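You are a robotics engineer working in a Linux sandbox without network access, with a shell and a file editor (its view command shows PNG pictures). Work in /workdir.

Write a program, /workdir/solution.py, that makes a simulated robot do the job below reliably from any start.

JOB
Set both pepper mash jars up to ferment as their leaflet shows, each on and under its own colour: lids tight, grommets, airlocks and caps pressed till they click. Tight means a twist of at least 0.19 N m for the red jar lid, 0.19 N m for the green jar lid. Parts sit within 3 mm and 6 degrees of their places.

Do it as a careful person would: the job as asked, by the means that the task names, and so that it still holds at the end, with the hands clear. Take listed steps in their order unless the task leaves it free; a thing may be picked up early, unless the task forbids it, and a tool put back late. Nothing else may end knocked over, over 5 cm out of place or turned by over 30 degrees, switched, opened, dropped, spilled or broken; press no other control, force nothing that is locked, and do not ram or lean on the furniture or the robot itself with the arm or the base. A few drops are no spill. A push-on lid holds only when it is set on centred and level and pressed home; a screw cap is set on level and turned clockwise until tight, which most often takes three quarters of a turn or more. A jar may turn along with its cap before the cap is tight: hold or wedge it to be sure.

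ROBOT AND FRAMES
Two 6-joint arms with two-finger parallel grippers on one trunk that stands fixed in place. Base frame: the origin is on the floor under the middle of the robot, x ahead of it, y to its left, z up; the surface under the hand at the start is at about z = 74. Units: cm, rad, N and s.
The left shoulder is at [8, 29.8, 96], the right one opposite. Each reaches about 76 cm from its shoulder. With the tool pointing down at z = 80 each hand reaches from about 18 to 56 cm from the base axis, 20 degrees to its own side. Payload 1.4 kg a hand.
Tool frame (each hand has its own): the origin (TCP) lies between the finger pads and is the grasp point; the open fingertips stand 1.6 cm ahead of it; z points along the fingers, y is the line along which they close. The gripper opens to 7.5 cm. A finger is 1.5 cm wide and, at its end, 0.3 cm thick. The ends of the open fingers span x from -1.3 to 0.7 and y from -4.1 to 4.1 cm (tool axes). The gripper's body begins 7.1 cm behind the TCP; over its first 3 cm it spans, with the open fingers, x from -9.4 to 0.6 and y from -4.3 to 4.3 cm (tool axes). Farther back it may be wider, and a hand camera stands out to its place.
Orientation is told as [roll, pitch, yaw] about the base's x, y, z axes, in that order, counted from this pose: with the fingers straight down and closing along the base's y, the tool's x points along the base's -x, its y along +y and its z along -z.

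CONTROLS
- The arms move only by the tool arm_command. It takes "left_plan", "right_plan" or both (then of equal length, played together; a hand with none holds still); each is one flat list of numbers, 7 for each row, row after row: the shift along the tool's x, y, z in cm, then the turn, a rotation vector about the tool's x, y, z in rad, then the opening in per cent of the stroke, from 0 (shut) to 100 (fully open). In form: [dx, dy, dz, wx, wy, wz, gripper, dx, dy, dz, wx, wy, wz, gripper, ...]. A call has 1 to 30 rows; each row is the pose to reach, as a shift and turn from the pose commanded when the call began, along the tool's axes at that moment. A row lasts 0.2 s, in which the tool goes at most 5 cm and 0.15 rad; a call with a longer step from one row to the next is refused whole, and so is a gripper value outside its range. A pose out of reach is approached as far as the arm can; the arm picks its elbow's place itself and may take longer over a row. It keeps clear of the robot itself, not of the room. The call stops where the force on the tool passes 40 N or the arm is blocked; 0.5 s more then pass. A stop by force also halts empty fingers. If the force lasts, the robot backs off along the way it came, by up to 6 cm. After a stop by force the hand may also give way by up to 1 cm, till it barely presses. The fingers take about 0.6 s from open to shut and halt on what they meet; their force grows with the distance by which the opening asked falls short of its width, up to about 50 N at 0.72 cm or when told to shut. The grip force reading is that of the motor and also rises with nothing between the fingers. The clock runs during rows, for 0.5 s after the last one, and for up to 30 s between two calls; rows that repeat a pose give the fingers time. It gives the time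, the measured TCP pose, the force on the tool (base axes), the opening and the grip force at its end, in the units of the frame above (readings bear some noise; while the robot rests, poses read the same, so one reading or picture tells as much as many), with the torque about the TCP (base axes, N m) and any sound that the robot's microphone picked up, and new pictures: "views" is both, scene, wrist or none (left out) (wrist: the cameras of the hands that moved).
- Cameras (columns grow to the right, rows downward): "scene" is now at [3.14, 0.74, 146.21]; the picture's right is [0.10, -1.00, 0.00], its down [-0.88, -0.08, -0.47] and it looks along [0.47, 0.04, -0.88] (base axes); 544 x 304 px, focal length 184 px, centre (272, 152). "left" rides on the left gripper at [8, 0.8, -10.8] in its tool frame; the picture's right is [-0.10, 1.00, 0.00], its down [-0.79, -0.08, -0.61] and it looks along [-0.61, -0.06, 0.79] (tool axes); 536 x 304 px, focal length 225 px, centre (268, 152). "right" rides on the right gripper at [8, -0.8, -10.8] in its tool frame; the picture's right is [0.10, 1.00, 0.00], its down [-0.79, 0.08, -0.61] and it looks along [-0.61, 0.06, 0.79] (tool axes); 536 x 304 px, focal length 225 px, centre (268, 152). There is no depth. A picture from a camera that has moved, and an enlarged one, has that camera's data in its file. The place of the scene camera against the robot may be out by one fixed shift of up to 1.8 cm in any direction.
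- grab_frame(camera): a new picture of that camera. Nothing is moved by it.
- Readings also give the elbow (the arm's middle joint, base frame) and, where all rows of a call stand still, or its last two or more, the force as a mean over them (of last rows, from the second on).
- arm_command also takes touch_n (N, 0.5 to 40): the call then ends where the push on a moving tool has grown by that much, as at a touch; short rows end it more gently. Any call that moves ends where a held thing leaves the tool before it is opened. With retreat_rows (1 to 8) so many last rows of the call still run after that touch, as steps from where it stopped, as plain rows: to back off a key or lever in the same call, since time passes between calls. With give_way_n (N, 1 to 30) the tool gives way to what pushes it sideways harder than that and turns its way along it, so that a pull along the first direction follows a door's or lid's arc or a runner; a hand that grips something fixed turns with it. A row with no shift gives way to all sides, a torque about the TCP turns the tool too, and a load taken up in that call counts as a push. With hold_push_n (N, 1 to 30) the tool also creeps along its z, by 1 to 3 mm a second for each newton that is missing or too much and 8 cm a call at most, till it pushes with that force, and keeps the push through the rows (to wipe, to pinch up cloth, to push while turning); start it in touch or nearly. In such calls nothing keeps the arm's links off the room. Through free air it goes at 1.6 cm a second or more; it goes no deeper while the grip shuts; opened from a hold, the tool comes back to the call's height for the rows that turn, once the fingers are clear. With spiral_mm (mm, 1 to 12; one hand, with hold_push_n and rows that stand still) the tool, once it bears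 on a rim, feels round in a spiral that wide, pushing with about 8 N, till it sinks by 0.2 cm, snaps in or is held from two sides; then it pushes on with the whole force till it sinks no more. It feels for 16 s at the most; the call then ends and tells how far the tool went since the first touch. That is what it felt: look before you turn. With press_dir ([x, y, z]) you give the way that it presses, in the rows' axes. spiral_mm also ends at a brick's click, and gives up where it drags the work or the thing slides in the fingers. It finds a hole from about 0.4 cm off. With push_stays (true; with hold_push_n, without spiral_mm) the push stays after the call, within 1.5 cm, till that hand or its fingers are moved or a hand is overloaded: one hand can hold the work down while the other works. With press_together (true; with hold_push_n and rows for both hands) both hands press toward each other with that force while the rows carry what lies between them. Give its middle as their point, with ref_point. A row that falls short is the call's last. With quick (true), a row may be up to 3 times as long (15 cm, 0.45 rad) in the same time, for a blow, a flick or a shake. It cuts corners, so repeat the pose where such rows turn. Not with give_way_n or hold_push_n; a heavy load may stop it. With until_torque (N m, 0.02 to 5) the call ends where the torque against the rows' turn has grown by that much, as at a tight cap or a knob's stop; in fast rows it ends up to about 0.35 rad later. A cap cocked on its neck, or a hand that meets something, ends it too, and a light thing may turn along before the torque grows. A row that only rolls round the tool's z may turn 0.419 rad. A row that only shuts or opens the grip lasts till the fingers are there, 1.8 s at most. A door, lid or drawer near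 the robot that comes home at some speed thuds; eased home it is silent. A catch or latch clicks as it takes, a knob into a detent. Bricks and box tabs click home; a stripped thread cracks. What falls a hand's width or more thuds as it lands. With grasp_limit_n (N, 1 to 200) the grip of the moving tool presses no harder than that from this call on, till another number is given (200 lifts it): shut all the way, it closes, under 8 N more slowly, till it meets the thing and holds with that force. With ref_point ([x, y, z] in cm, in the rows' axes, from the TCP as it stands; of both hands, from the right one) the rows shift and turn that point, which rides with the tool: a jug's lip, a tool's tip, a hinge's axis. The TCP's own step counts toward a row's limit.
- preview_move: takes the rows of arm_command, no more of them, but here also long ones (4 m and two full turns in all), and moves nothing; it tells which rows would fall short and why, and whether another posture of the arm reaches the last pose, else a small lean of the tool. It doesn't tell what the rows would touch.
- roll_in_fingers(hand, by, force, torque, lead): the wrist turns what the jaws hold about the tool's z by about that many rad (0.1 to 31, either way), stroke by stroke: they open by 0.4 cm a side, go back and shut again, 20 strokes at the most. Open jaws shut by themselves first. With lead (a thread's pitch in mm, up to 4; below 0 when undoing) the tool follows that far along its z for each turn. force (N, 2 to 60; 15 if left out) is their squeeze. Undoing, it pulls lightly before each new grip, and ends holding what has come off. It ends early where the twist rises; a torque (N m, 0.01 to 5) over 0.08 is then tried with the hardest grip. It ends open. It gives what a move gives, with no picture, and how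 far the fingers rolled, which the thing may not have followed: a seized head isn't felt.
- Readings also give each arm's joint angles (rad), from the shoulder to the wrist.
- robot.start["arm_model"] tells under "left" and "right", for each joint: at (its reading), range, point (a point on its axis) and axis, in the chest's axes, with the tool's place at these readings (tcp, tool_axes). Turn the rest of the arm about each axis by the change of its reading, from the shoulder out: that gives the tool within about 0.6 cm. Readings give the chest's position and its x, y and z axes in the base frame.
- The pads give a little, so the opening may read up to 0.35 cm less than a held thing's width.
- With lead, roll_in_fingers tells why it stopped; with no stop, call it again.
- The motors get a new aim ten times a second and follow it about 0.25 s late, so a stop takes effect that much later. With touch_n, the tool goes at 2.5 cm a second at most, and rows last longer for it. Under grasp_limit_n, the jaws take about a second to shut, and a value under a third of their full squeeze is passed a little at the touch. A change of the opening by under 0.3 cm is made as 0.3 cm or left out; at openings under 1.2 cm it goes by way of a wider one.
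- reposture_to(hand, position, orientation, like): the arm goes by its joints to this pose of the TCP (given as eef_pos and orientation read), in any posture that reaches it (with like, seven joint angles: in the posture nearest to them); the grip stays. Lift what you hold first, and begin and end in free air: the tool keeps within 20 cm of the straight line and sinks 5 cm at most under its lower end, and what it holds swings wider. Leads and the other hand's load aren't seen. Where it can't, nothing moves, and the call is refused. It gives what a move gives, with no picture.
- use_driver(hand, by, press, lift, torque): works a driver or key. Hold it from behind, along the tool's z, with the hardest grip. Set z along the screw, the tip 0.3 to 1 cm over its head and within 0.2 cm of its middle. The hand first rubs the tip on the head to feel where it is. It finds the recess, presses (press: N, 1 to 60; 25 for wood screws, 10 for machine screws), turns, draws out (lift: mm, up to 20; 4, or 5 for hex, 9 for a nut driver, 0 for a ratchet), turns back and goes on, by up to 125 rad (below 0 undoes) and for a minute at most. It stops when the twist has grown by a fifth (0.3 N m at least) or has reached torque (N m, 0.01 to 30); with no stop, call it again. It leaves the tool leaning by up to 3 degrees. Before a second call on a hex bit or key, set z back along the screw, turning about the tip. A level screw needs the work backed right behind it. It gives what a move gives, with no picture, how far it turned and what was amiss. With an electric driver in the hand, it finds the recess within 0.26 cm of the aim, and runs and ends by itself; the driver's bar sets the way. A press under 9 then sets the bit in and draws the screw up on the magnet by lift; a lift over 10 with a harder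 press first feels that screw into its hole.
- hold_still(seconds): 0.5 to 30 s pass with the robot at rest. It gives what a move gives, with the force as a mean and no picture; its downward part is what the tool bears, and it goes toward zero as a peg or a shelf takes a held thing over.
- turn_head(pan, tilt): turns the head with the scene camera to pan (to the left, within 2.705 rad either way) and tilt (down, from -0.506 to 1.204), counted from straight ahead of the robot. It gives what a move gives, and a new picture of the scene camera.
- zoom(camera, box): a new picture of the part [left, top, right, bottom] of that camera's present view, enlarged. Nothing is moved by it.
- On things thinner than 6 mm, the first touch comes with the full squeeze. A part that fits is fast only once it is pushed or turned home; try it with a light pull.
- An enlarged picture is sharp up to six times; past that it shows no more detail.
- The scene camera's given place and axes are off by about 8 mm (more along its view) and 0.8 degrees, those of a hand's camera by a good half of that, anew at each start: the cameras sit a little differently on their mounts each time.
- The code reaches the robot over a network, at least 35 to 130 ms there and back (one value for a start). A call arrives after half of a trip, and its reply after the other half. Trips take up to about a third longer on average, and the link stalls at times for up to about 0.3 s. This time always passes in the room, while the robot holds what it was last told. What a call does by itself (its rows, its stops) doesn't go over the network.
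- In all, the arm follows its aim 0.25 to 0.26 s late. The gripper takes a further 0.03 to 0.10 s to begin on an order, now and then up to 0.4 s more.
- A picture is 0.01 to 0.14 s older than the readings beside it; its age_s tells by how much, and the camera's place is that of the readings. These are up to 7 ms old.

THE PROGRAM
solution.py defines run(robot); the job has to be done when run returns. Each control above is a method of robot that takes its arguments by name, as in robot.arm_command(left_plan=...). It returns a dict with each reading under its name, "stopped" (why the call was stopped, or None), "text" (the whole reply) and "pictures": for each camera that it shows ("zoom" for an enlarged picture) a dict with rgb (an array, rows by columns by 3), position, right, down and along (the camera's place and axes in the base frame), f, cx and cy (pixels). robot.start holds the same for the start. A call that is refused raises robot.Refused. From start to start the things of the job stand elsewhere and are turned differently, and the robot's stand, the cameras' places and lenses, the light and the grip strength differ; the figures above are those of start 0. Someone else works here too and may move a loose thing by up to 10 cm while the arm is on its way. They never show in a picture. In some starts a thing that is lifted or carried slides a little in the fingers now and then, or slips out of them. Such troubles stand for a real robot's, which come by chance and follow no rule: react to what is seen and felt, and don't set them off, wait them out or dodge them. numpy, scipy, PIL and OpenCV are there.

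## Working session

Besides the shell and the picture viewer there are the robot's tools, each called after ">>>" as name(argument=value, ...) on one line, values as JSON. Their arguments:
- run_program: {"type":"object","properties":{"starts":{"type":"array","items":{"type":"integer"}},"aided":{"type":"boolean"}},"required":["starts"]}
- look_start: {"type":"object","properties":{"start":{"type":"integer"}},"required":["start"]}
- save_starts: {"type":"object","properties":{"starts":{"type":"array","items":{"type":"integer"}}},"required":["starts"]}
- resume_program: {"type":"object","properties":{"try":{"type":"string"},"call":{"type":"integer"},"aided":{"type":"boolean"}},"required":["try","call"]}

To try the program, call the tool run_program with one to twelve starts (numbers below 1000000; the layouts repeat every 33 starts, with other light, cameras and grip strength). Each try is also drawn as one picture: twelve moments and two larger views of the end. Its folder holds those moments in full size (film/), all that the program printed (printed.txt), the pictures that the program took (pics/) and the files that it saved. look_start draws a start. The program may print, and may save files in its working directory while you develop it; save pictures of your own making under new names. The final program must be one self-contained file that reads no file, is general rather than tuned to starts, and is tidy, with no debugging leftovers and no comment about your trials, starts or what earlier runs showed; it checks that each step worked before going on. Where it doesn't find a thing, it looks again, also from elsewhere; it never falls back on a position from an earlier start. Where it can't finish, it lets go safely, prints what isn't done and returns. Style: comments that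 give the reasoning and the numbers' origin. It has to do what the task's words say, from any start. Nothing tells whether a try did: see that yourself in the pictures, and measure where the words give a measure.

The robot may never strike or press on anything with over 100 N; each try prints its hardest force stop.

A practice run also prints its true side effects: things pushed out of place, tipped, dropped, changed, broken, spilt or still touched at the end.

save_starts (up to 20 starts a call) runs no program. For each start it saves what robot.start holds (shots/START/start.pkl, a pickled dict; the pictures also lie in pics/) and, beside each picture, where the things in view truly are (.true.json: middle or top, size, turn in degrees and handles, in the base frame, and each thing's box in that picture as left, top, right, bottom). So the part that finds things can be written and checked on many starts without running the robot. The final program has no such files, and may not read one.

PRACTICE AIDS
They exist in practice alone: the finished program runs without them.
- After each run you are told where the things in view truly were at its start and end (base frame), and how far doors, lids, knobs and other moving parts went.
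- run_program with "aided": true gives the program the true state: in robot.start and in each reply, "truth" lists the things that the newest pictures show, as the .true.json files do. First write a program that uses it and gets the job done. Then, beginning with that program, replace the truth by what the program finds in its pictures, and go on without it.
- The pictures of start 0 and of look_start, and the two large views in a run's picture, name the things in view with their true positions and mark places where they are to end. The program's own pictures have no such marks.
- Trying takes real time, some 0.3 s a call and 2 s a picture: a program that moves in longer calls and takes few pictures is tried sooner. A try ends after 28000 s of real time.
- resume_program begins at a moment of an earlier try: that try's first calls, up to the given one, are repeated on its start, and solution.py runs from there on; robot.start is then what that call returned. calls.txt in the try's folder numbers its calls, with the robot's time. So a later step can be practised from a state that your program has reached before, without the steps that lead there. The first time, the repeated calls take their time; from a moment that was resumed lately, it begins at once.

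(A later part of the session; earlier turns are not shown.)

```bash
cd /workdir && cat src/a_head.py src/c_shapes.py src/d_belief.py src/g_hand.py
```

```text
"""Sets both pepper mash jars up to ferment, in the order of their leaflet.

The scene camera finds the parts. From then on one Kalman filter keeps the poses of all
parts, the cameras' mounts and the errors of the arms' joints, and every picture of a hand
camera corrects it by the edges of the parts' known shapes. Each part is picked up with a
lean of the hand that also reaches its place, or else is first put down nearer.
"""
from contextlib import contextmanager, suppress

import cv2
import numpy as np
from scipy.spatial.distance import cdist
from scipy.spatial.transform import Rotation


# ---------------------------------------------------------------------------
# The shapes of the things. Sizes are in cm, measured in close-up pictures.
# A thing's own frame has its origin under its middle, and z points up as it is fitted.
# ---------------------------------------------------------------------------

TABLE_Z, TABLE_SIZE = 74.0, (63.3, 73.7)


class Shape:
    """Edges that show in a picture, and the solids behind them.

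    Edges are rings (radius, height), the outlines of barrels (radius, from, to, and x and y if
    they are off the axis) and of cones (ring, ring), and lines (point, point); the true ones
    may be off by blur.
    Solids are drums (radius, from, to) and boxes (low corner, high corner).
    Where a thing is of glass, only the boxes of its filling hide edges.
    """

    def __init__(self, rings=(), barrels=(), cones=(), lines=(), drums=(), boxes=(), filling=None, blur=0.03):
        self.rings, self.drums, self.boxes, self.blur = rings, drums, boxes, blur
        self.cones = [((r, z0), (r, z1), centre or (0, 0)) for r, z0, z1, *centre in barrels] + [(*cone, (0, 0)) for cone in cones]
        self.opaque = (drums, boxes) if filling is None else ((), filling)
        self.lines = np.array(lines, float).reshape(-1, 2, 3)
        corners = [(s * r, s * r, z) for r, z0, z1 in drums for s, z in ((-1, z0), (1, z1))]
        corners += [corner for box in boxes for corner in box]
        self.low, self.high = np.min(corners, 0), np.max(corners, 0)
        self.middle = (self.low + self.high) / 2
        self.size = np.linalg.norm(self.high - self.low) / 2

    def distance(self, points):
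        """How far points in the shape's frame lie outside it."""
        out, height = np.hypot(points[..., 0], points[..., 1]), points[..., 2]
        beyond = [np.stack([out - r, np.maximum(z0 - height, height - z1)], -1) for r, z0, z1 in self.drums]
        beyond += [np.maximum(low - points, points - high) for low, high in self.boxes]
        return np.min([np.linalg.norm(np.maximum(b, 0), axis=-1) + np.minimum(b.max(-1), 0) for b in beyond], 0)

    def skin(self):
        """Points round the ends of the solids, which stand for a carried thing."""
        around = np.arange(12) * np.pi / 6
        points = [(r * np.cos(a), r * np.sin(a), z) for r, z0, z1 in self.drums for z in (z0, z1) for a in around]
        for low, high in self.boxes:
            points += list(lattice(low, high))
        return np.array(points)


def lattice(low, high):
    """27 points that fill a box."""
    return np.stack(np.meshgrid(*np.linspace(low, high, 3).T), -1).reshape(-1, 3)


def oblong(x, y, half_x, half_y, z, trim):
    """The four edges of a level rectangle, each shortened by trim at both ends."""
    a, b = half_x - trim, half_y - trim
    return ([((x - a, y + s * half_y, z), (x + a, y + s * half_y, z)) for s in (-1, 1)]
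            + [((x + s * half_x, y - b, z), (x + s * half_x, y + b, z)) for s in (-1, 1)])


def block(x, y, half_x, half_y, z0, z1):
    return np.array([(x - half_x, y - half_y, z0), (x + half_x, y + half_y, z1)])


def finger_shape(side):
    """The outline of one finger as its hand's camera sees it; the pad lies in y = 0."""
    lines = np.array(FINGER_LINES) * [1, side, 1]
    return Shape(lines=lines, boxes=[block(0, side * 0.5, 2.0, 0.5, -3.5, 1.5)], filling=[])


FINGER_LINES = [((-0.67, 0, 1.2), (-1.82, 0, -0.1)), ((-2.15, 0, -0.7), (-3.85, 0, -3.4)),
                ((0.7, 0.23, 1.3), (0.9, 0.46, -0.9)), ((1.0, 0.47, -1.5), (1.25, 1.39, -4.4))]
POCKET_X, POCKET_Y, POCKET_FLOOR = 5.79, 0.57, 1.0
LABEL_Y = -4.26
LEAFLET_LEAN = np.radians(30)

SHAPES = {
    "stand": Shape(
        lines=oblong(0, 0, 11.5, 5.56, POCKET_FLOOR, 0.3) + oblong(0, 0, 11.42, 5.48, 0, 0.3)
        + [edge for x in (-POCKET_X, POCKET_X) for edge in oblong(x, POCKET_Y, 3.68, 3.68, 3.13, 0.2)
           + oblong(x, POCKET_Y, 2.88, 2.88, 3.13, 0.2) + oblong(x, LABEL_Y, 3.45, 0.87, POCKET_FLOOR, 0.1)],
        boxes=[block(0, 0, 11.43, 5.49, 0, POCKET_FLOOR)]
        + [block(x, POCKET_Y, 3.68, 3.68, 0, 3.13) for x in (-POCKET_X, POCKET_X)]),
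    "rack": Shape(
        lines=oblong(0, 0, 2.8, 2.8, 0.44, 0.2) + oblong(0, 0, 1.36, 1.36, 2.32, 0.1)
        + oblong(0, 0, 0.54, 0.54, 2.32, 0.05),
        boxes=[block(0, 0, 2.8, 2.8, 0, 0.44), block(0, 0, 1.36, 1.36, 0, 2.32)]),
    "jar": Shape(
        rings=[(2.42, 9.1), (2.12, 9.1)],
        barrels=[(2.39, 7.6, 9.1)] + [(0.72, 0.8, 5.6, x, y) for x in (-1.82, 1.82) for y in (-1.82, 1.82)],
        lines=oblong(0, 0, 2.54, 2.54, 5.72, 0.7) + oblong(0, 0, 2.54, 2.54, 0.43, 0.7),
        drums=[(2.42, 7.0, 9.15)], boxes=[block(0, 0, 2.8, 2.8, 0, 7.2)], blur=0.12,
        filling=[block(0, 0, x, y, 0.43, 5.72) for x, y in ((2.53, 1.85), (2.32, 2.32), (1.85, 2.53))]),
    "weight": Shape(
        rings=[(1.91, 0), (1.91, 0.75), (1.76, 0.9), (0.72, 2.1)], barrels=[(1.91, 0, 0.75)],
        cones=[((0.62, 0.9), (0.73, 2.05))], drums=[(1.91, 0, 0.75), (1.76, 0, 0.9), (0.62, 0, 2.14), (0.7, 1.8, 2.1)]),
    "lid": Shape(
        rings=[(2.8, 1.73), (0.72, 1.73), (2.78, 0)], barrels=[(2.78, 0, 1.73)], drums=[(2.78, 0, 1.73)]),
    "grommet": Shape(
        rings=[(1.19, 1.5), (0.54, 1.5), (1.19, 0.52), (0.71, 0)], barrels=[(1.19, 0.52, 1.5), (0.71, 0, 0.5)],
        drums=[(1.19, 0.52, 1.5), (0.71, 0, 0.6)]),
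    "airlock": Shape(
        rings=[(1.69, 2.19), (1.69, 2.49), (1.67, 6.71), (0.42, 0.02), (0.47, 1.68), (0.85, 1.68)],
        barrels=[(1.66, 2.2, 6.6), (0.47, 0.15, 1.6)], cones=[((0.87, 1.68), (1.69, 2.19))],
        drums=[(1.69, 2.19, 6.7), (0.45, 0, 2.0), (0.85, 1.68, 2.2), (1.25, 1.95, 2.2)], blur=0.05),
    "bell": Shape(
        rings=[(0.96, 2.94), (1.11, 2.78), (1.11, 0)], barrels=[(1.11, 0, 2.78)],
        drums=[(1.11, 0, 2.78), (0.96, 0, 2.94)]),
    "cap": Shape(
        rings=[(1.85, 1.54), (1.97, 1.41), (1.97, 0)], barrels=[(1.97, 0, 1.41)],
        drums=[(1.97, 0, 1.41), (1.85, 0, 1.54)]),
    "leaflet": Shape(
        lines=[((0, y, 0.5), (0, y, 30.0)) for y in (-21.0, 21.0)] + [((0, -20.5, 0), (0, 20.5, 0))],
        boxes=[block(0.3, 0, 0.3, 21.0, 0, 30.6)], blur=0.15),
    "finished jar": Shape(drums=[(2.9, 0, 10.8), (2.0, 10.8, 17.6)]),
    "left finger": finger_shape(1),
    "right finger": finger_shape(-1),
}


# ---------------------------------------------------------------------------
# What is known of the poses, and how well
# ---------------------------------------------------------------------------

def spread(across_cm, up_cm, tilt_deg, yaw_deg):
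    """How far a pose may be off: one standard deviation for each part of a nudge."""
    return np.r_[across_cm, across_cm, up_cm, np.radians([tilt_deg, tilt_deg, yaw_deg])]


def nudged(pose, step, pivot):
    """The pose shifted by step[:3] and turned by step[3:] about the pivot."""
    R = rotmat(step[3:])
    return frame(R, pivot + step[:3] - R @ pivot) @ pose


def offset_from(pose, prior, pivot):
    """The step of nudged() that leads from the prior to the pose; pivot is in their own frame."""
    return np.r_[carry(pose, pivot) - carry(prior, pivot), rotvec(pose[:3, :3] @ prior[:3, :3].T)]


def about(point):
    """Turns a nudge about the base's origin into the same nudge about the point."""
    matrix = np.eye(6)
    matrix[:3, 3:] = np.cross(point, np.eye(3))
    return matrix


class Belief:
    """An iterated Kalman filter. Its members hold their own values; it holds their covariance."""

    def __init__(self):
        self.covariance = np.zeros((0, 0))
        self.members = []

    def enrol(self, member, sigma):
        size = len(self.covariance)
        member.block = slice(size, size + len(sigma))
        self.covariance = np.pad(self.covariance, (0, len(sigma)))
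        self.members.append(member)
        self.loosen(member, sigma)

    def loosen(self, member, sigma, keep=1.0):
        """Adds doubt; keep is the share of the old error that lasts."""
        keep = np.broadcast_to(keep, len(sigma))
        self.covariance[member.block] *= keep[:, None]
        self.covariance[:, member.block] *= keep
        self.covariance[member.block, member.block] += np.diag(np.square(sigma))

    def state(self):
        return self.covariance.copy(), [dict(vars(member)) for member in self.members]

    def restore(self, state):
        self.covariance = state[0].copy()
        for member, values in zip(self.members, state[1]):
            vars(member).update(values)

    def absorb(self, rounds):
        """Takes in one measurement, which a generator makes anew after each step.

        A round gives the slopes of its residuals by the state, the residuals, their weights,
        and the size from which a residual is taken for a mistake.
        """
        size = len(self.covariance)
        moved, gain = np.zeros(size), np.eye(size)
        for slopes, found, weight, tolerance in rounds:
            step = np.zeros(size)
            for ease in (3.0, 1.5, 1.0, 1.0):
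                miss = (found - slopes @ step) / (ease * tolerance)
                weighted = slopes * (weight / (1 + miss ** 2) ** 2)[:, None]
                gain = np.eye(size) + self.covariance @ (weighted.T @ slopes)
                step = np.linalg.solve(gain, self.covariance @ (weighted.T @ found) - moved)
            moved += step
            for member in self.members:
                member.nudge(step[member.block])
        narrowed = np.linalg.solve(gain, self.covariance)
        self.covariance = (narrowed + narrowed.T) / 2


class Node:
    """A pose that rides on a parent: the table, another thing or a hand."""

    def __init__(self, belief, parent, pose, sigma, pivot=(0.0, 0.0, 0.0)):
        self.belief, self.parent, self.pivot = belief, parent, np.asarray(pivot, float)
        self.pose = pose
        belief.enrol(self, sigma)

    @property
    def pose(self):
        return self.parent.pose @ self.local if self.parent else self.local

    @pose.setter
    def pose(self, pose):
        self.local = inverse(self.parent.pose) @ pose if self.parent else pose

    def put(self, parent, pose, sigma):
        """Starts afresh on another parent; sigma is along the parent's axes."""
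        self.parent = parent
        self.pose = pose
        self.belief.loosen(self, sigma, keep=0.0)

    def rides_on(self, other):
        return self.parent is other or (isinstance(self.parent, Node) and self.parent.rides_on(other))

    def nudge(self, step):
        if step.any():
            self.local = nudged(self.local, step, carry(self.local, self.pivot))

    def slopes(self):
        """The nudge about the base's origin that a step of the filter's state gives it."""
        slopes = self.parent.slopes() if self.parent else np.zeros((6, len(self.belief.covariance)))
        axes = self.parent.pose[:3, :3] if self.parent else np.eye(3)
        slopes[:, self.block] = about(-carry(self.pose, self.pivot)) @ np.kron(np.eye(2), axes)
        return slopes

    def doubt(self, other):
        """The standard deviation of its place against the other's, at its worst, in cm."""
        slopes = (about(carry(self.pose, self.pivot)) @ (self.slopes() - other.slopes()))[:3]
        return np.sqrt(max(np.linalg.eigvalsh(slopes @ self.belief.covariance @ slopes.T)[-1], 0.0))


class Thing(Node):
    def __init__(self, parent, kind, colour, pose, sigma):
        self.kind, self.colour, self.shape = kind, colour, SHAPES[kind]
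        super().__init__(parent.belief, parent, pose, sigma, self.shape.middle)

    @property
    def name(self):
        return f"{self.colour} {self.kind}" if self.colour else self.kind

    @property
    def middle(self):
        return carry(self.pose, self.pivot)


# ---------------------------------------------------------------------------
# A hand: where it truly is, and how to move it in spite of its soft joints
# ---------------------------------------------------------------------------

# From the readings while stepping in free air and while pressing on the table: a joint is a
# spring (N m/rad) with friction (N m), which grows by a share of the torque that it bears.
STIFFNESS = np.array([80.0, 80.0, 80.0, 10.0, 10.0, 10.0])
FRICTION = np.array([0.28, 0.26, 0.28, 0.06, 0.055, 0.055])
FRICTION_SHARE = np.array([0.085, 0.085, 0.085, 0.04, 0.085, 0.085])
PULSE_GAIN = np.array([0.4, 0.7, 0.3, 0.1, 0.4, 0.4])  # how much more than a small step its pulse must be
# From pictures of known things: the true angles differ from the read ones by fixed offsets,
# by a slack that changes with the posture, by backlash at the base and by give at the wrist.
OFFSET, SLACK = np.radians([1.0, 1.7, 1.7, 1.7, 1.7, 2.0]), np.radians([0.1, 0.08, 0.1, 0.14, 0.14, 0.14])
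BACKLASH, WRIST_GIVE = 0.003, 0.005
FULL_GAP = 7.5
# Rough weights: the link (see links()), how many joints carry it, its middle, and newtons.
WEIGHTS = [(0, 2, (0, 0, 13), 14.0), (1, 3, (0, 0, 12), 10.0), (2, 4, (0, 0, 4), 7.0), (4, 6, (-4.4, 0, -10.5), 11.0)]

# Slices through a finger: height along the tool, its two edges, and its thickness.
FINGER = np.array([(1.55, -0.3, 0.65, 0.3), (0.8, -1.1, 0.72, 0.42), (0.0, -1.9, 0.8, 0.5), (-1.0, -2.6, 0.9, 0.65),
                   (-2.0, -3.3, 1.0, 1.05), (-3.2, -4.1, 1.15, 1.5), (-4.6, -6.0, 1.3, 2.05), (-6.0, -8.5, 1.4, 2.5)])


def finger_points(gap, grow=0.0):
    """Points on both fingers in the tool's frame: finger, slice, point, coordinate."""
    return np.array([[[(x, s * (gap / 2 + y), z + grow) for x in (far - grow, (far + near) / 2, near + grow)
                       for y in (-grow, thick + grow)] for z, far, near, thick in FINGER] for s in (-1, 1)])


def own_weight(q, side):
    """The torques (N m) with which the joints hold the arm up."""
    frames, screws, total = links(q, side), jacobian(q, side), 0.0
    for link, joints, middle, weight in WEIGHTS:
        lever = np.cross((frames[link] @ np.r_[middle, 1.0])[..., :3], UP)
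        total = total + weight * (np.arange(6) < joints) * (screws[..., 2, :] + (lever[..., None] * screws[..., 3:, :]).sum(-2)) / 100
    return total


class Trouble(Exception):
    """A step went wrong in a way that calls for a new look at the table."""


class Overload(Trouble):
    """The robot has stopped a move."""


class Hand:
    def __init__(self, robot, belief, name):
        self.robot, self.belief, self.name, self.side = robot, belief, name, SIDE[name]
        self.error = np.zeros(12)  # offsets, then slack
        self.flank = 0.0  # the way the base joint last turned, -1 to 1
        self.held = self.grasp = self.taken = None  # the part, its grip, and the tool's pose on it at first
        self.load, self.opening = 0.0, FULL_GAP
        self.sounds, self.dropped = "", False
        self.take(robot.start)
        self.aim = self.read
        belief.enrol(self, np.r_[OFFSET, SLACK])
        self.picture = robot.start["pictures"][name]
        mount = inverse(self.read) @ camera_pose(self.picture)
        self.camera = Node(belief, self, self.pose @ mount, spread(0.45, 0.45, 0.4, 0.4))
        self.fingers = [Thing(self, kind, None, self.pose @ shift(y=side * FULL_GAP / 2), np.zeros(6))
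                        for kind, side in (("left finger", 1), ("right finger", -1))]

    def take(self, reply):
        """The joint angles are read more finely than the tool's orientation, and its position more finely still."""
        self.gap = reply[self.name + "_finger_gap"]
        self.force, self.moment = np.array(reply[self.name + "_contact_force"]), np.array(reply[self.name + "_moment"])
        q = np.delete(reply[self.name + "_joint angles"], 2)
        place = forward(q, self.side)[:3, 3]
        self.read_angles = q + 0.8 * np.linalg.pinv((about(place) @ jacobian(q, self.side))[:3], 0.1) @ (reply[self.name + "_eef_pos"] - place)
        self.read = forward(self.read_angles, self.side)
        self.nudge(np.zeros(12))

    def misreading(self, q, flank):
        """True less read joint angles."""
        sag = own_weight(q, self.side) * [0, 0, 0, -WRIST_GIVE, 0, 0]
        return self.error[:6] + self.error[6:] + sag - np.multiply.outer(flank, [BACKLASH, 0, 0, 0, 0, 0])

    def dead_band(self, q, effort=0.0):
        """How far each joint trails its aim."""
        return (FRICTION + FRICTION_SHARE * np.abs(own_weight(q, self.side) + effort)) / STIFFNESS

    def burden(self, q):
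        return torques(q, self.side, carry(self.held.local, self.held.pivot), self.load * UP) if self.load else 0.0

    def nudge(self, step):
        self.error = self.error + step
        self.angles = self.read_angles + self.misreading(self.read_angles, self.flank)
        self.pose = forward(self.angles, self.side)
        self.screws = jacobian(self.angles, self.side)

    def slopes(self):
        slopes = np.zeros((6, len(self.belief.covariance)))
        slopes[:, self.block] = np.c_[self.screws, self.screws]
        return slopes

    def reach(self, poses):
        """True joint angles for true poses, and how far the joints keep from their limits (rad).

        A nearly straight elbow has little reach left, so there 9 cm of reach count as one rad.
        Folded past 2.8 rad, the arm meets itself.
        """
        q, margin = solve(poses, self.side)
        read = q - self.error[:6]
        room = np.minimum(read - JOINT_LOW, JOINT_HIGH - [0, 0, 0.25, 0, 0, 0] - read).min(-1)
        bend = np.minimum(q, read)[..., 2] - ELBOW_STRAIGHT
        reserve = (UPPER_ARM + FOREARM) * (1 - np.cos(bend / 2)) * np.sign(bend) / 9
        return q, np.where(q[..., 2] > ELBOW_STRAIGHT, np.minimum(room, reserve), margin - 0.2)

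    def send(self, aims, **options):
        """Plays aims for the read joint angles, in as many rows as their steps need."""
        aims = np.clip(np.r_[[solve(self.aim, self.side)[0]], aims], JOINT_LOW + [0.01, 0.01, 0.08, 0.01, 0.01, 0.01], JOINT_HIGH - 0.01)
        poses = forward(aims, self.side)
        steps = inverse(poses[:-1]) @ poses[1:]
        counts = np.maximum(np.linalg.norm(steps[:, :3, 3], axis=1) / 4.6, np.linalg.norm(rotvec(steps[:, :3, :3]), axis=1) / 0.135)
        poses = forward(np.concatenate([np.linspace(a, b, int(count) + 2)[1:]
                                        for a, b, count in zip(aims, aims[1:], counts)]), self.side)
        for part in np.array_split(poses, -(-len(poses) // 30)):
            rows = inverse(self.aim) @ part
            rows = np.c_[rows[:, :3, 3], rotvec(rows[:, :3, :3]), np.full(len(part), 100 * self.opening / FULL_GAP)]
            reply = self.robot.arm_command(**{self.name + "_plan": rows.ravel().tolist()}, **options)
            self.take(reply)
            self.sounds += str(reply.get("heard") or "")
            self.aim = part[-1]
            if reply["stopped"]:
                self.dropped |= "left the tool" in reply["stopped"]
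                self.stay()
                raise Overload(reply["stopped"])

    def stay(self):
        """A stop leaves the robot with an aim that it doesn't tell, so it is given a known one."""
        self.aim = self.read
        try:
            self.take(self.robot.reposture_to(
                hand=self.name, position=self.aim[:3, 3].tolist(), like=np.insert(self.read_angles, 2, 0).tolist(),
                orientation=Rotation.from_matrix(self.aim[:3, :3] @ TOOL_DOWN).as_euler("xyz").tolist()))
        except self.robot.Refused:
            pass  # the unknown aim is less than a centimetre from here

    def move(self, aims, steps):
        """Plays the aims, and books what the steps of the joints do to their backlash and slack."""
        start = self.read_angles[0]
        try:
            self.send(aims)
        finally:
            for step in steps[:, 0] + (self.read_angles[0] - start - steps[:, 0].sum()) / len(steps):
                self.flank = np.clip(self.flank + step / BACKLASH, -1, 1)
            keep = 0.95 * np.exp(-np.abs(steps).sum(0).max() / 0.3)
            self.error[6:] *= keep
            self.belief.loosen(self, np.r_[np.full(6, 1e-4), SLACK * np.sqrt(1 - keep ** 2)], np.repeat([1.0, keep], 6))
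            self.nudge(np.zeros(12))

    def follow(self, path, push=0.0, at=(0.0, 0.0, 0.0)):
        """Goes through true joint angles, one set a row, leading each joint by its dead band.

        Meanwhile a point of the tool is to push down with so many newtons.
        Just aiming lower would also push sideways, by half as much.
        """
        steps = np.diff(np.r_[[self.angles], path], axis=0)
        ways, flanks = [np.zeros(6)], [self.flank]
        for step in steps:
            ways.append(np.clip(ways[-1] + step / 0.002, -1, 1))
            flanks.append(np.clip(flanks[-1] + step[0] / 0.001, -1, 1))
        effort = torques(path, self.side, at, -np.multiply.outer(push, UP)) + self.burden(path)
        leads = self.dead_band(path, effort) * ways[1:]
        self.move(path - self.misreading(path, np.array(flanks[1:])) + leads + effort / STIFFNESS, steps)

    def jog(self, step):
        """Moves some joints a little and rests all of them in the middle of their dead bands.

        A short pulse lands within 3 mrad; a slow ramp sticks and slips, and scatters twice as far.
        """
        burden = self.burden(self.angles)
        rest = self.read_angles + step + burden / STIFFNESS
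        pulse = np.sign(step) * (self.dead_band(self.angles, burden) + 0.002) + np.clip(PULSE_GAIN * step, -0.01, 0.01)
        self.move(np.array([rest + pulse, rest]), step[None])

    def glide(self, *poses, speed=8.0):
        """Goes straight through the poses at so many cm/s, easing off at the end."""
        path, start = [], self.pose
        for pose in poses:
            step = offset_from(pose, start, np.zeros(3))
            rows = int(np.ceil(max(np.linalg.norm(step[:3]), 15 * np.linalg.norm(step[3:])) / (0.2 * speed) + 0.01))
            share = np.arange(1, rows + 1) / rows
            if pose is poses[-1]:
                share = np.sin(np.arange(1, rows + 2) / (rows + 1) * np.pi / 2)
            path.append(between(start, pose, share))
            start = pose
        self.follow(solve(np.concatenate(path), self.side)[0])

    def shoulder_step(self, angles, point, height):
        """The step of the shoulder alone that takes a point of the tool to the height."""
        step = np.zeros(6)
        for _ in range(2):
            place = carry(forward(angles + step, self.side), point)
            step[1] += (height - place[2]) / (about(place) @ jacobian(angles + step, self.side))[2, 1]
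        return step

    def take_aim(self, goal, point, over, within=0.05):
        """Hovers so that sink() will land a point of the tool where the goal has it.

        A move of all joints scatters by a millimetre, since the big ones stick and slip. So
        the wrist makes the last corrections, and then only the shoulder moves.
        Tells whether the hand had to move.
        """
        height = carry(goal, point)[2]
        scale = np.r_[within, within, 0.01, np.radians([1.2, 1.2, 0.8])]
        for attempt in range(10):
            landing = self.angles + self.shoulder_step(self.angles, point, height)
            miss = offset_from(goal, forward(landing, self.side), point) / scale
            if max(np.hypot(*miss[:2]) / (1 + attempt / 10), *np.abs(miss[3:]) / (1 + attempt / 3)) < 1:
                break
            slopes = about(carry(goal, point)) @ jacobian(landing, self.side) / scale[:, None]
            step = np.linalg.lstsq(slopes, miss, rcond=None)[0]
            step[np.abs(step) < [0.012, 0, 0.014, 0, 0, 0]] = 0
            free = [1, 3, 4, 5]
            step[free] += np.linalg.lstsq(slopes[:, free], miss - slopes @ step, rcond=None)[0]
            step[np.abs(step) < [0, 9, 0, 0.0013, 0.0013, 0.005]] = 0
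            if abs(carry(forward(self.angles + step, self.side), point)[2] - height - over) > 0.5 * over:
                step += self.shoulder_step(self.angles + step, point, height + over)
            self.jog(step)
        return attempt > 0

    def trim(self, point, place):
        """Takes a point of the tool to the place by the wrist, and by the shoulder if the height calls for it."""
        here, step = carry(self.pose, point), np.zeros(6)
        miss, slopes = place - here, (about(here) @ self.screws)[:3]
        step[3:5] = np.linalg.lstsq(slopes[:2, 3:5], miss[:2], rcond=0.2)[0]
        if abs(miss[2] - slopes[2] @ step) > 0.12:
            step[[1, 3, 4]] = np.linalg.lstsq(slopes[:, [1, 3, 4]], miss, rcond=0.05)[0]
        self.jog(np.where(np.abs(step) < 0.0013, 0, step))

    def sink(self, point, height, within=0.08, stride=0.9):
        """Takes a point of the tool up or down to the height by the shoulder alone.

        Tells whether it got there; on what is in the way it presses with about 2 N.
        """
        for _ in range(6):
            before = carry(self.pose, point)[2]
            if abs(height - before) < within:
                return True
            way = np.clip(height - before, -stride, stride)
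            self.jog(self.shoulder_step(self.angles, point, before + way))
            if abs(way) > 0.3 and (carry(self.pose, point)[2] - before) / way < 0.25:
                break
        return False

    def grip(self, opening, force=None):
        self.opening = float(np.clip(opening, 0, FULL_GAP))
        self.send(solve(self.aim, self.side)[0][None], **({"grasp_limit_n": force} if force else {}))

    def finger_hulls(self):
        """For each finger the corners of two convex pieces that enclose it."""
        fingers = carry(self.pose, finger_points(self.gap, 0.08 + 2 * self.camera.doubt(self)))
        return [[finger[part].reshape(-1, 3) for part in (slice(0, 4), slice(3, 8))] for finger in fingers]
```

```bash
cd /workdir && cat src/h_bench.py
```

```text
# ---------------------------------------------------------------------------
# The bench: what stands where, how to look at it, and how to get about without touching it
# ---------------------------------------------------------------------------

# Balls that stand for an arm, by pictures of it: link (see links()), centre and radius.
BALLS = ([(0, (0, 0, z), 4.8) for z in (11, 17, 22)] + [(1, (0, 0, 0), 5.8)]
         + [(1, (-1, 0, z), 4.8) for z in (6, 11, 16, 21)] + [(2, (0, 0, 0), 4.6)]
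         + [(2, (x, 0, WRIST_LINK), 3.8) for x in (0, -4, -7.5)]
         + [(4, (-HAND_CRANK, 0, z), 3.3) for z in (-11, -14)]
         + [(4, (x, y, -8.2), 1.9) for x in (-7.9, -4.4, -0.9) for y in (-3, 0, 3)]
         + [(4, (x, 0, -12.3), 1.2) for x in (1, 3.5, 6)] + [(4, (8.7, 0, -11.7), 2.4)])
RADII = np.array([radius for _, _, radius in BALLS])
FAR = 4.0  # distances are of no interest beyond this
# What the robot keeps its hands away from, as preview_move tells, seen from an arm's yaw axis:
# the plate that the arms stand on, and the arm's own foot.
BODY = Shape(drums=[(8.0, 60, 106)], boxes=[np.array([(-40, -72, 60), (12, 12, 86)])])

PARTS = ([("stand", None), ("rack", None), ("rack", None)]
         + [(kind, colour) for kind in ("lid", "cap", "jar", "grommet", "airlock") for colour in ("red", "green")]
         + [("weight", None), ("weight", None), ("bell", None), ("bell", None)])  # the surest finds first


def balls(q, side):
    frames = links(q, side)
    return np.stack([(frames[link] @ np.r_[centre, 1.0])[..., :3] for link, centre, _ in BALLS], -2)


def parked(hand):
    """High and to the side, where an arm hides nothing from the scene camera and its own camera sees the stand."""
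    return tool_pose((24, 32 * hand.side - 1, 111), -0.2 * hand.side, np.radians(36))


class Bench:
    def __init__(self, robot):
        self.robot, self.belief = robot, Belief()
        self.hands = [Hand(robot, self.belief, name) for name in SIDE]
        # The scene camera's error along the table is booked on the table and all that is on it.
        self.table = Node(self.belief, None, np.eye(4), spread(0.9, 0, 0, 0.7))
        self.parts = [Thing(self.table, kind, colour, np.eye(4), np.zeros(6)) for kind, colour in PARTS]
        self.stand, self.known = self.parts[0], []
        self.random = np.random.default_rng(0)
        for hand in self.hands:
            fit([self.view(hand, hand.picture)], hand.fingers, [])
            hand.glide(parked(hand), speed=15)
        picture = robot.turn_head(pan=0.13, tilt=0.98)["pictures"]["scene"]
        self.camera = Node(self.belief, self.table, camera_pose(picture), spread(0.01, 0.8, 0.7, 0.01))
        self.overview = View(picture, self.camera)
        self.extent = table_extent(self.overview)
        self.explore()

    def furnish(self):
        """A wall runs along the table's left and far edges, and a fridge stands at its right."""
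        (near, right), (far, left) = self.extent
        SHAPES["top"] = Shape(boxes=[np.array([(near, right, 0), (far, left, TABLE_Z)])])
        SHAPES["walls"] = Shape(boxes=np.array([[(-99, left + 0.5, 0), (199, 199, 199)], [(far, -199, 0), (199, 199, 199)],
                                                [(near - 6, -199, 0), (199, right - 2.5, 87)]]))
        SHAPES["plate"] = Shape(boxes=[np.array([(-30, -42, 80), (16, 42, 89)])])  # hides near things from the hands
        self.top, self.walls, self.plate = (Thing(self.table, kind, None, self.table.pose, np.zeros(6))
                                            for kind in ("top", "walls", "plate"))
        self.to_come = [Thing(self.stand, "finished jar", None, self.stand.pose @ shift(x, POCKET_Y), np.zeros(6))
                        for x in (-POCKET_X, POCKET_X)]

    @contextmanager
    def imagine(self, more=(), less=()):
        """For planning with things that are not there yet, or without some that are."""
        known = self.known
        self.known = [thing for thing in known if thing not in less] + list(more)
        try:
            yield
        finally:
            self.known = known

    def loose(self, part):
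        return part.parent is self.table

    def stack(self, thing):
        """The thing, all that it stands on and, but for the stand, all that is fitted to these."""
        under = self.stack(thing.parent) if isinstance(thing.parent, Thing) else []
        return under + [part for part in self.known if part.parent is thing and (thing.kind != "stand")] + [thing]

    def other(self, hand):
        return self.hands[hand is self.hands[0]]

    def make_way(self, worker=None):
        for hand in self.hands:
            if hand is not worker:
                self.travel(hand, parked(hand))
                if hand.opening > 2 and not hand.held:
                    hand.grip(1.5)  # open fingers would hide the stand from its camera

    def enlarged_scene(self):
        """The table in a picture that is pieced together from fourfold enlargements."""
        low, high = self.extent
        pixels = self.overview.project(lattice(np.r_[low, TABLE_Z], np.r_[high, TABLE_Z + 9]))
        size = np.array([self.overview.width, self.overview.height])
        tile = size // 4
        counts = np.minimum(np.ceil(np.ptp(pixels, axis=0) / tile).astype(int), 4)
        corner = np.clip((pixels.min(0) + pixels.max(0) - counts * tile) // 2, 0, size - counts * tile).astype(int)
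        return View(stitch([self.robot.zoom(camera="scene", box=np.r_[at, at + tile].tolist())["pictures"]["zoom"]
                            for at in corner + tile * np.array(list(np.ndindex(*counts)))]), self.camera)

    def explore(self):
        """Finds everything for the first time."""
        view = self.enlarged_scene()
        pose = find_leaflet(view, tints(view, *self.extent), self.extent)
        leaflet = [] if pose is None else [Thing(self.table, "leaflet", None, pose, spread(0.7, 0.1, 1.0, 1.0))]
        self.known += leaflet
        self.find(view, self.missing())
        fit([view], leaflet, self.known)
        self.extent = table_extent(view)
        self.furnish()
        self.look_round()

    def survey(self):
        """Checks that all things are still in their places and looks for the missing ones, also from elsewhere."""
        self.make_way()
        view = self.enlarged_scene()
        for kinds in (("stand", "jar"), SHAPES):  # a tall thing that was moved may now hide a small one
            suspects = [part for part in self.parts if part.kind in kinds and self.loose(part)]
            for part in suspects:
                self.belief.loosen(part, spread(0.3, 0, 0, 3))
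            for part, shares in fit([view], self.landmarks(), self.known).items():
                if part in suspects and shares.max() < 0.45:
                    self.known.remove(part)
            self.find(view, {part: FOUND for part in suspects if part not in self.known})
        if self.missing():
            self.look_round()

    def missing(self):
        """The parts that aren't known, each with the score that a find has to beat."""
        return {part: FOUND for part in self.parts if part not in self.known}

    def find(self, view, wanted):
        tint, found = tints(view, *self.extent), []
        for part in wanted:
            others, poses = [thing for thing in self.known if thing is not part], resting_poses(part.kind)
            if any(thing.rides_on(part) for thing in others):  # jars may hide the labels that tell the stand's ends apart
                poses = poses[poses[:, :2, 0] @ part.pose[:2, 0] > 0]
            score, pose = locate(view, tint, self.extent, part, others, poses)
            if score > wanted[part]:
                part.put(self.table, pose, spread(0.5, 0.02, 0.2, 5))
                self.known, wanted[part] = others + [part], score
                found.append(part)
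        fit([view], found, self.known)

    def view(self, hand, picture):
        """A view through a hand's camera, with that gripper and the other arm masked."""
        other, bare = self.other(hand), View(picture, hand.camera)
        covers = sum(hand.finger_hulls(), [carry(hand.pose, lattice((-10, -6.5, -7.5), (1.6, 6.5, -6.2)))])
        near_finger = other.finger_hulls()[int(carry(inverse(other.pose), bare.eye)[1] > 0)]
        arm = balls(other.angles, other.side)[:, None] + RADII[:, None, None] * unit(lattice(-np.ones(3), np.ones(3)))
        return View(picture, hand.camera, covers + [hull for hull in near_finger + list(arm) if bare.depth(hull).min() > 3])

    def snapshot(self, hand):
        return self.view(hand, self.robot.grab_frame(camera=hand.name)["pictures"][hand.name])

    def landmarks(self):
        """The printed lines of the leaflet would be mistaken for its edges."""
        return [thing for thing in self.known if thing.kind != "leaflet"]

    def look_round(self):
        """Takes the whole table in with each hand's camera, which also sees what hides from the head.

        Pictures in three postures tell the errors of the joints from those of the table's place.
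        """
        wanted = self.missing()
        for hand in self.hands:
            self.make_way(hand)
            hand.opening = FULL_GAP
            for pose in (tool_pose((30, 5 + 17 * hand.side, 96), -0.3 * hand.side, 0.15),
                         tool_pose((40, 3 + 12 * hand.side, 97), -0.4 * hand.side, 0.45), parked(hand)):
                with suppress(Trouble):  # where there is no room, the other postures have to do
                    self.travel(hand, pose)
                view = self.snapshot(hand)
                fit([view], self.landmarks() + hand.fingers, self.known + [self.plate])
                self.find(view, wanted)

    def close_up(self, hand, focus):
        """An enlarged picture round the things."""
        sketch = View(hand.picture, hand.camera)
        pixels = sketch.project(np.concatenate([carry(thing.pose, thing.shape.skin()) for thing in focus]))
        size = np.array([sketch.width, sketch.height])
        border = sketch.scale(focus[0]) * (0.8 + 2 * focus[0].doubt(hand))
        box = np.rint(size * np.clip(((np.ptp(pixels, axis=0) + 2 * border) / size).max(), 1 / 6, 0.7))
        corner = np.clip((pixels.min(0) + pixels.max(0) - box) // 2, 0, size - box)
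        reply = self.robot.zoom(camera=hand.name, box=np.r_[corner, corner + box].astype(int).tolist())
        return self.view(hand, reply["pictures"]["zoom"])

    def look(self, hand, part, *host, wide=False):
        """One camera tells depth only to 3 mm or so, so that of the parked hand looks on from the side.

        Gives for each thing the best share of its edges that a picture has met.
        """
        views, onlooker = [self.close_up(hand, (part, *host))], self.other(hand)
        sketch = View(onlooker.picture, onlooker.camera)
        if sketch.inside(sketch.project(part.middle)):
            # What counts in its picture is how the things stand to each other, not where they are.
            self.belief.loosen(onlooker, np.r_[np.zeros(6), SLACK / 2])
            views.append(self.close_up(onlooker, (part, *host)))
        around = [self.snapshot(hand)] if wide else []
        fingers = hand.fingers if hand.gap > 7.4 else []
        focus = set(sum((self.stack(thing) for thing in (part, *host)), fingers))
        sunk = [thing for thing in self.known if thing.kind == "weight" and thing is not part and not self.loose(thing)]

        def read():
            met = fit(views + around, self.landmarks() + fingers, self.known + [self.plate], focus)
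            return sum(shares.sum() for thing, shares in met.items() if thing in focus and thing not in sunk), met, self.belief.state()

        # Now and then something has shifted by more than the filter allows for. So the pictures
        # are read once more with wide doubts, and this counts if it meets clearly more edges.
        prior, narrow = self.belief.state(), read()
        self.belief.restore(prior)
        self.belief.loosen(hand, np.r_[np.zeros(6), 2 * SLACK])
        for thing in self.known:
            if thing is hand.held or thing in sunk:
                self.belief.loosen(thing, 1.5 * SLIDE if thing is hand.held else spread(0.25, 0.05, 0, 0))
            elif thing in focus and self.loose(thing):
                self.belief.loosen(thing, spread(0.3, 0, 0, 2))
        score, met, state = read()
        if score < narrow[0] + 0.1:
            score, met, state = narrow
        self.belief.restore(state)
        if hand.held in met and met[hand.held].max() < 0.5 and follow_slide(views, hand.held):
            met = read()[1]
        return {thing: shares.max() for thing, shares in met.items()}

    def shows_mash(self, hand, jar):
        """Other edges may pass for the faint ones of glass, so a jar's place must also have the tint of its mash."""
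        view = self.snapshot(hand)
        points = carry(jar.pose, lattice(*block(0, 0, 1.8, 1.8, 1.5, 5.0)))
        pixels = view.project(points)[None]
        shown = view.inside(pixels) & (view.sample(pixels, view.covered) == 0)
        shown &= ~np.any([hidden(points, view.eye, other) for other in self.known + [self.plate] if other is not jar], 0)
        unlike = view.sample(pixels, likeness(view, tints(view, *self.extent), jar.name)) < 0.15
        return np.count_nonzero(shown & unlike) < 6

    def clearance(self, hand, q, gap, spare=()):
        """For each set of joint angles the least distance between the arm and anything else.

        The fingers and what they hold may touch the things to spare.
        """
        tips = finger_points(gap).reshape(-1, 3)
        if hand.held:
            tips = np.r_[tips, carry(hand.held.local, hand.held.shape.skin())]
        arm = balls(q, hand.side)
        points = np.concatenate([arm, carry(forward(q, hand.side), tips)], 1)
        radii = np.r_[RADII, np.zeros(len(tips))]
        other = self.other(hand)
        theirs = np.r_[balls(other.angles, other.side), [other.pose[:3, 3] - 2 * other.pose[:3, 2]]]
        apart = cdist(arm.reshape(-1, 3), theirs) - np.r_[RADII, 6.0]
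        least = np.minimum((apart.min(1).reshape(len(q), -1) - RADII).min(1) - 1.5, FAR)
        as_read = (balls(q - hand.error[:6], hand.side) * [1, hand.side, 1] - YAW_AXIS * [1, 1, 0])[:, 8:]
        least = np.minimum(least, (BODY.distance(as_read) - RADII[8:]).min(1))
        for thing in self.known + [self.top, self.walls]:
            if thing is not hand.held:
                count = len(RADII) if thing in spare else len(radii)
                rows, columns = np.nonzero(cdist(points[:, :count].reshape(-1, 3), [thing.middle]).reshape(len(q), -1)
                                           < radii[:count] + thing.shape.size + FAR)
                distance = thing.shape.distance(carry(inverse(thing.pose), points[rows, columns])) - radii[columns]
                np.minimum.at(least, rows, distance)
        return least

    def detours(self, hand, start, goal):
        """Ways to the goal as lists of poses: straight, up and over, and then by chance."""
        yield [goal]
        shoulder = YAW_AXIS * [1, hand.side, 1]

        def moved(pose, height, back):
            towards = unit((shoulder - pose[:3, 3]) * [1, 1, 0])
            return frame(p=back * towards + max(height - pose[2, 3], 0) * UP) @ pose

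        for height in range(80, 110, 4):
            for leave, arrive in ((0, 0), (0, 7), (7, 0), (7, 7), (15, 15)):
                yield [moved(start, height, leave), moved(goal, height, arrive), goal]
        lean = np.arccos(np.clip(-start[2, 2], -1, 1))
        for _ in range(300):
            bearing, radius = self.random.uniform(-1.2, 0.4) * hand.side, self.random.uniform(22, 50)
            point = shoulder + (radius * np.cos(bearing), radius * np.sin(bearing), self.random.uniform(-10, 14))
            via = tool_pose(point, bearing + self.random.uniform(-0.4, 0.4), lean if hand.load else self.random.uniform(0.2, 1.0))
            height, back = self.random.uniform(76, 98), self.random.uniform(0, 8)
            yield [moved(start, height, back), via, moved(goal, height, back), goal]

    def travel(self, hand, goal, spare=()):
        """Goes to the goal with room to spare, and the slower the less room there is."""
        start = hand.pose
        if np.linalg.norm(offset_from(goal, start, np.zeros(3)) * [1, 1, 1, 22, 22, 22]) < 1.2:
            return
        gap = max(hand.gap, hand.opening)
        ends, limits = hand.reach(np.array([start, goal]))
        room_at_ends = self.clearance(hand, ends, gap, spare)
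        if limits[1] < 0 or room_at_ends[1] < -0.2:
            raise Trouble(f"no room for the {hand.name} hand")
        for wish in (2.5, 1.2):
            for corners in self.detours(hand, start, goal):
                legs = [np.linalg.norm(offset_from(b, a, np.zeros(3)) * [1, 1, 1, 22, 22, 22]) for a, b in zip([start] + corners, corners)]
                poses = np.concatenate([between(a, b, np.linspace(0, 1, int(leg) + 2)[1:])
                                        for a, b, leg in zip([start] + corners, corners, legs)])
                q, margin = hand.reach(poses)
                if margin.min() < min(0.06, limits.min() - 0.01):
                    continue
                way = np.concatenate([sum(legs[:i]) + np.linspace(0, leg, int(leg) + 2)[1:] for i, leg in enumerate(legs)])
                room = self.clearance(hand, q, gap, spare)
                needed = np.minimum(room_at_ends[0] + 0.12 * way, room_at_ends[1] + 0.12 * (way[-1] - way)) - 0.25
                if (room > np.minimum(needed, wish)).all():
                    to_corner = np.abs(way[:, None] - np.cumsum([0] + legs)).min(1)
                    speed = np.minimum(np.minimum(5 + 5 * np.maximum(room, 0), 5 + 3 * to_corner), 14 if hand.load else 21)
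                    clock = np.cumsum(np.diff(np.r_[0, way]) / speed)
                    ticks = np.linspace(0, clock[-1], int(clock[-1] / 0.2) + 2)[1:]
                    q = np.r_[[hand.angles], q]
                    hand.follow(np.stack([np.interp(ticks, np.r_[0, clock], angle) for angle in q.T], 1))
                    if np.abs(hand.angles - q[-1]).max() > 0.05:
                        hand.stay()
                        raise Trouble(f"the {hand.name} hand has fallen short")
                    return
        raise Trouble(f"no free way for the {hand.name} hand")
```

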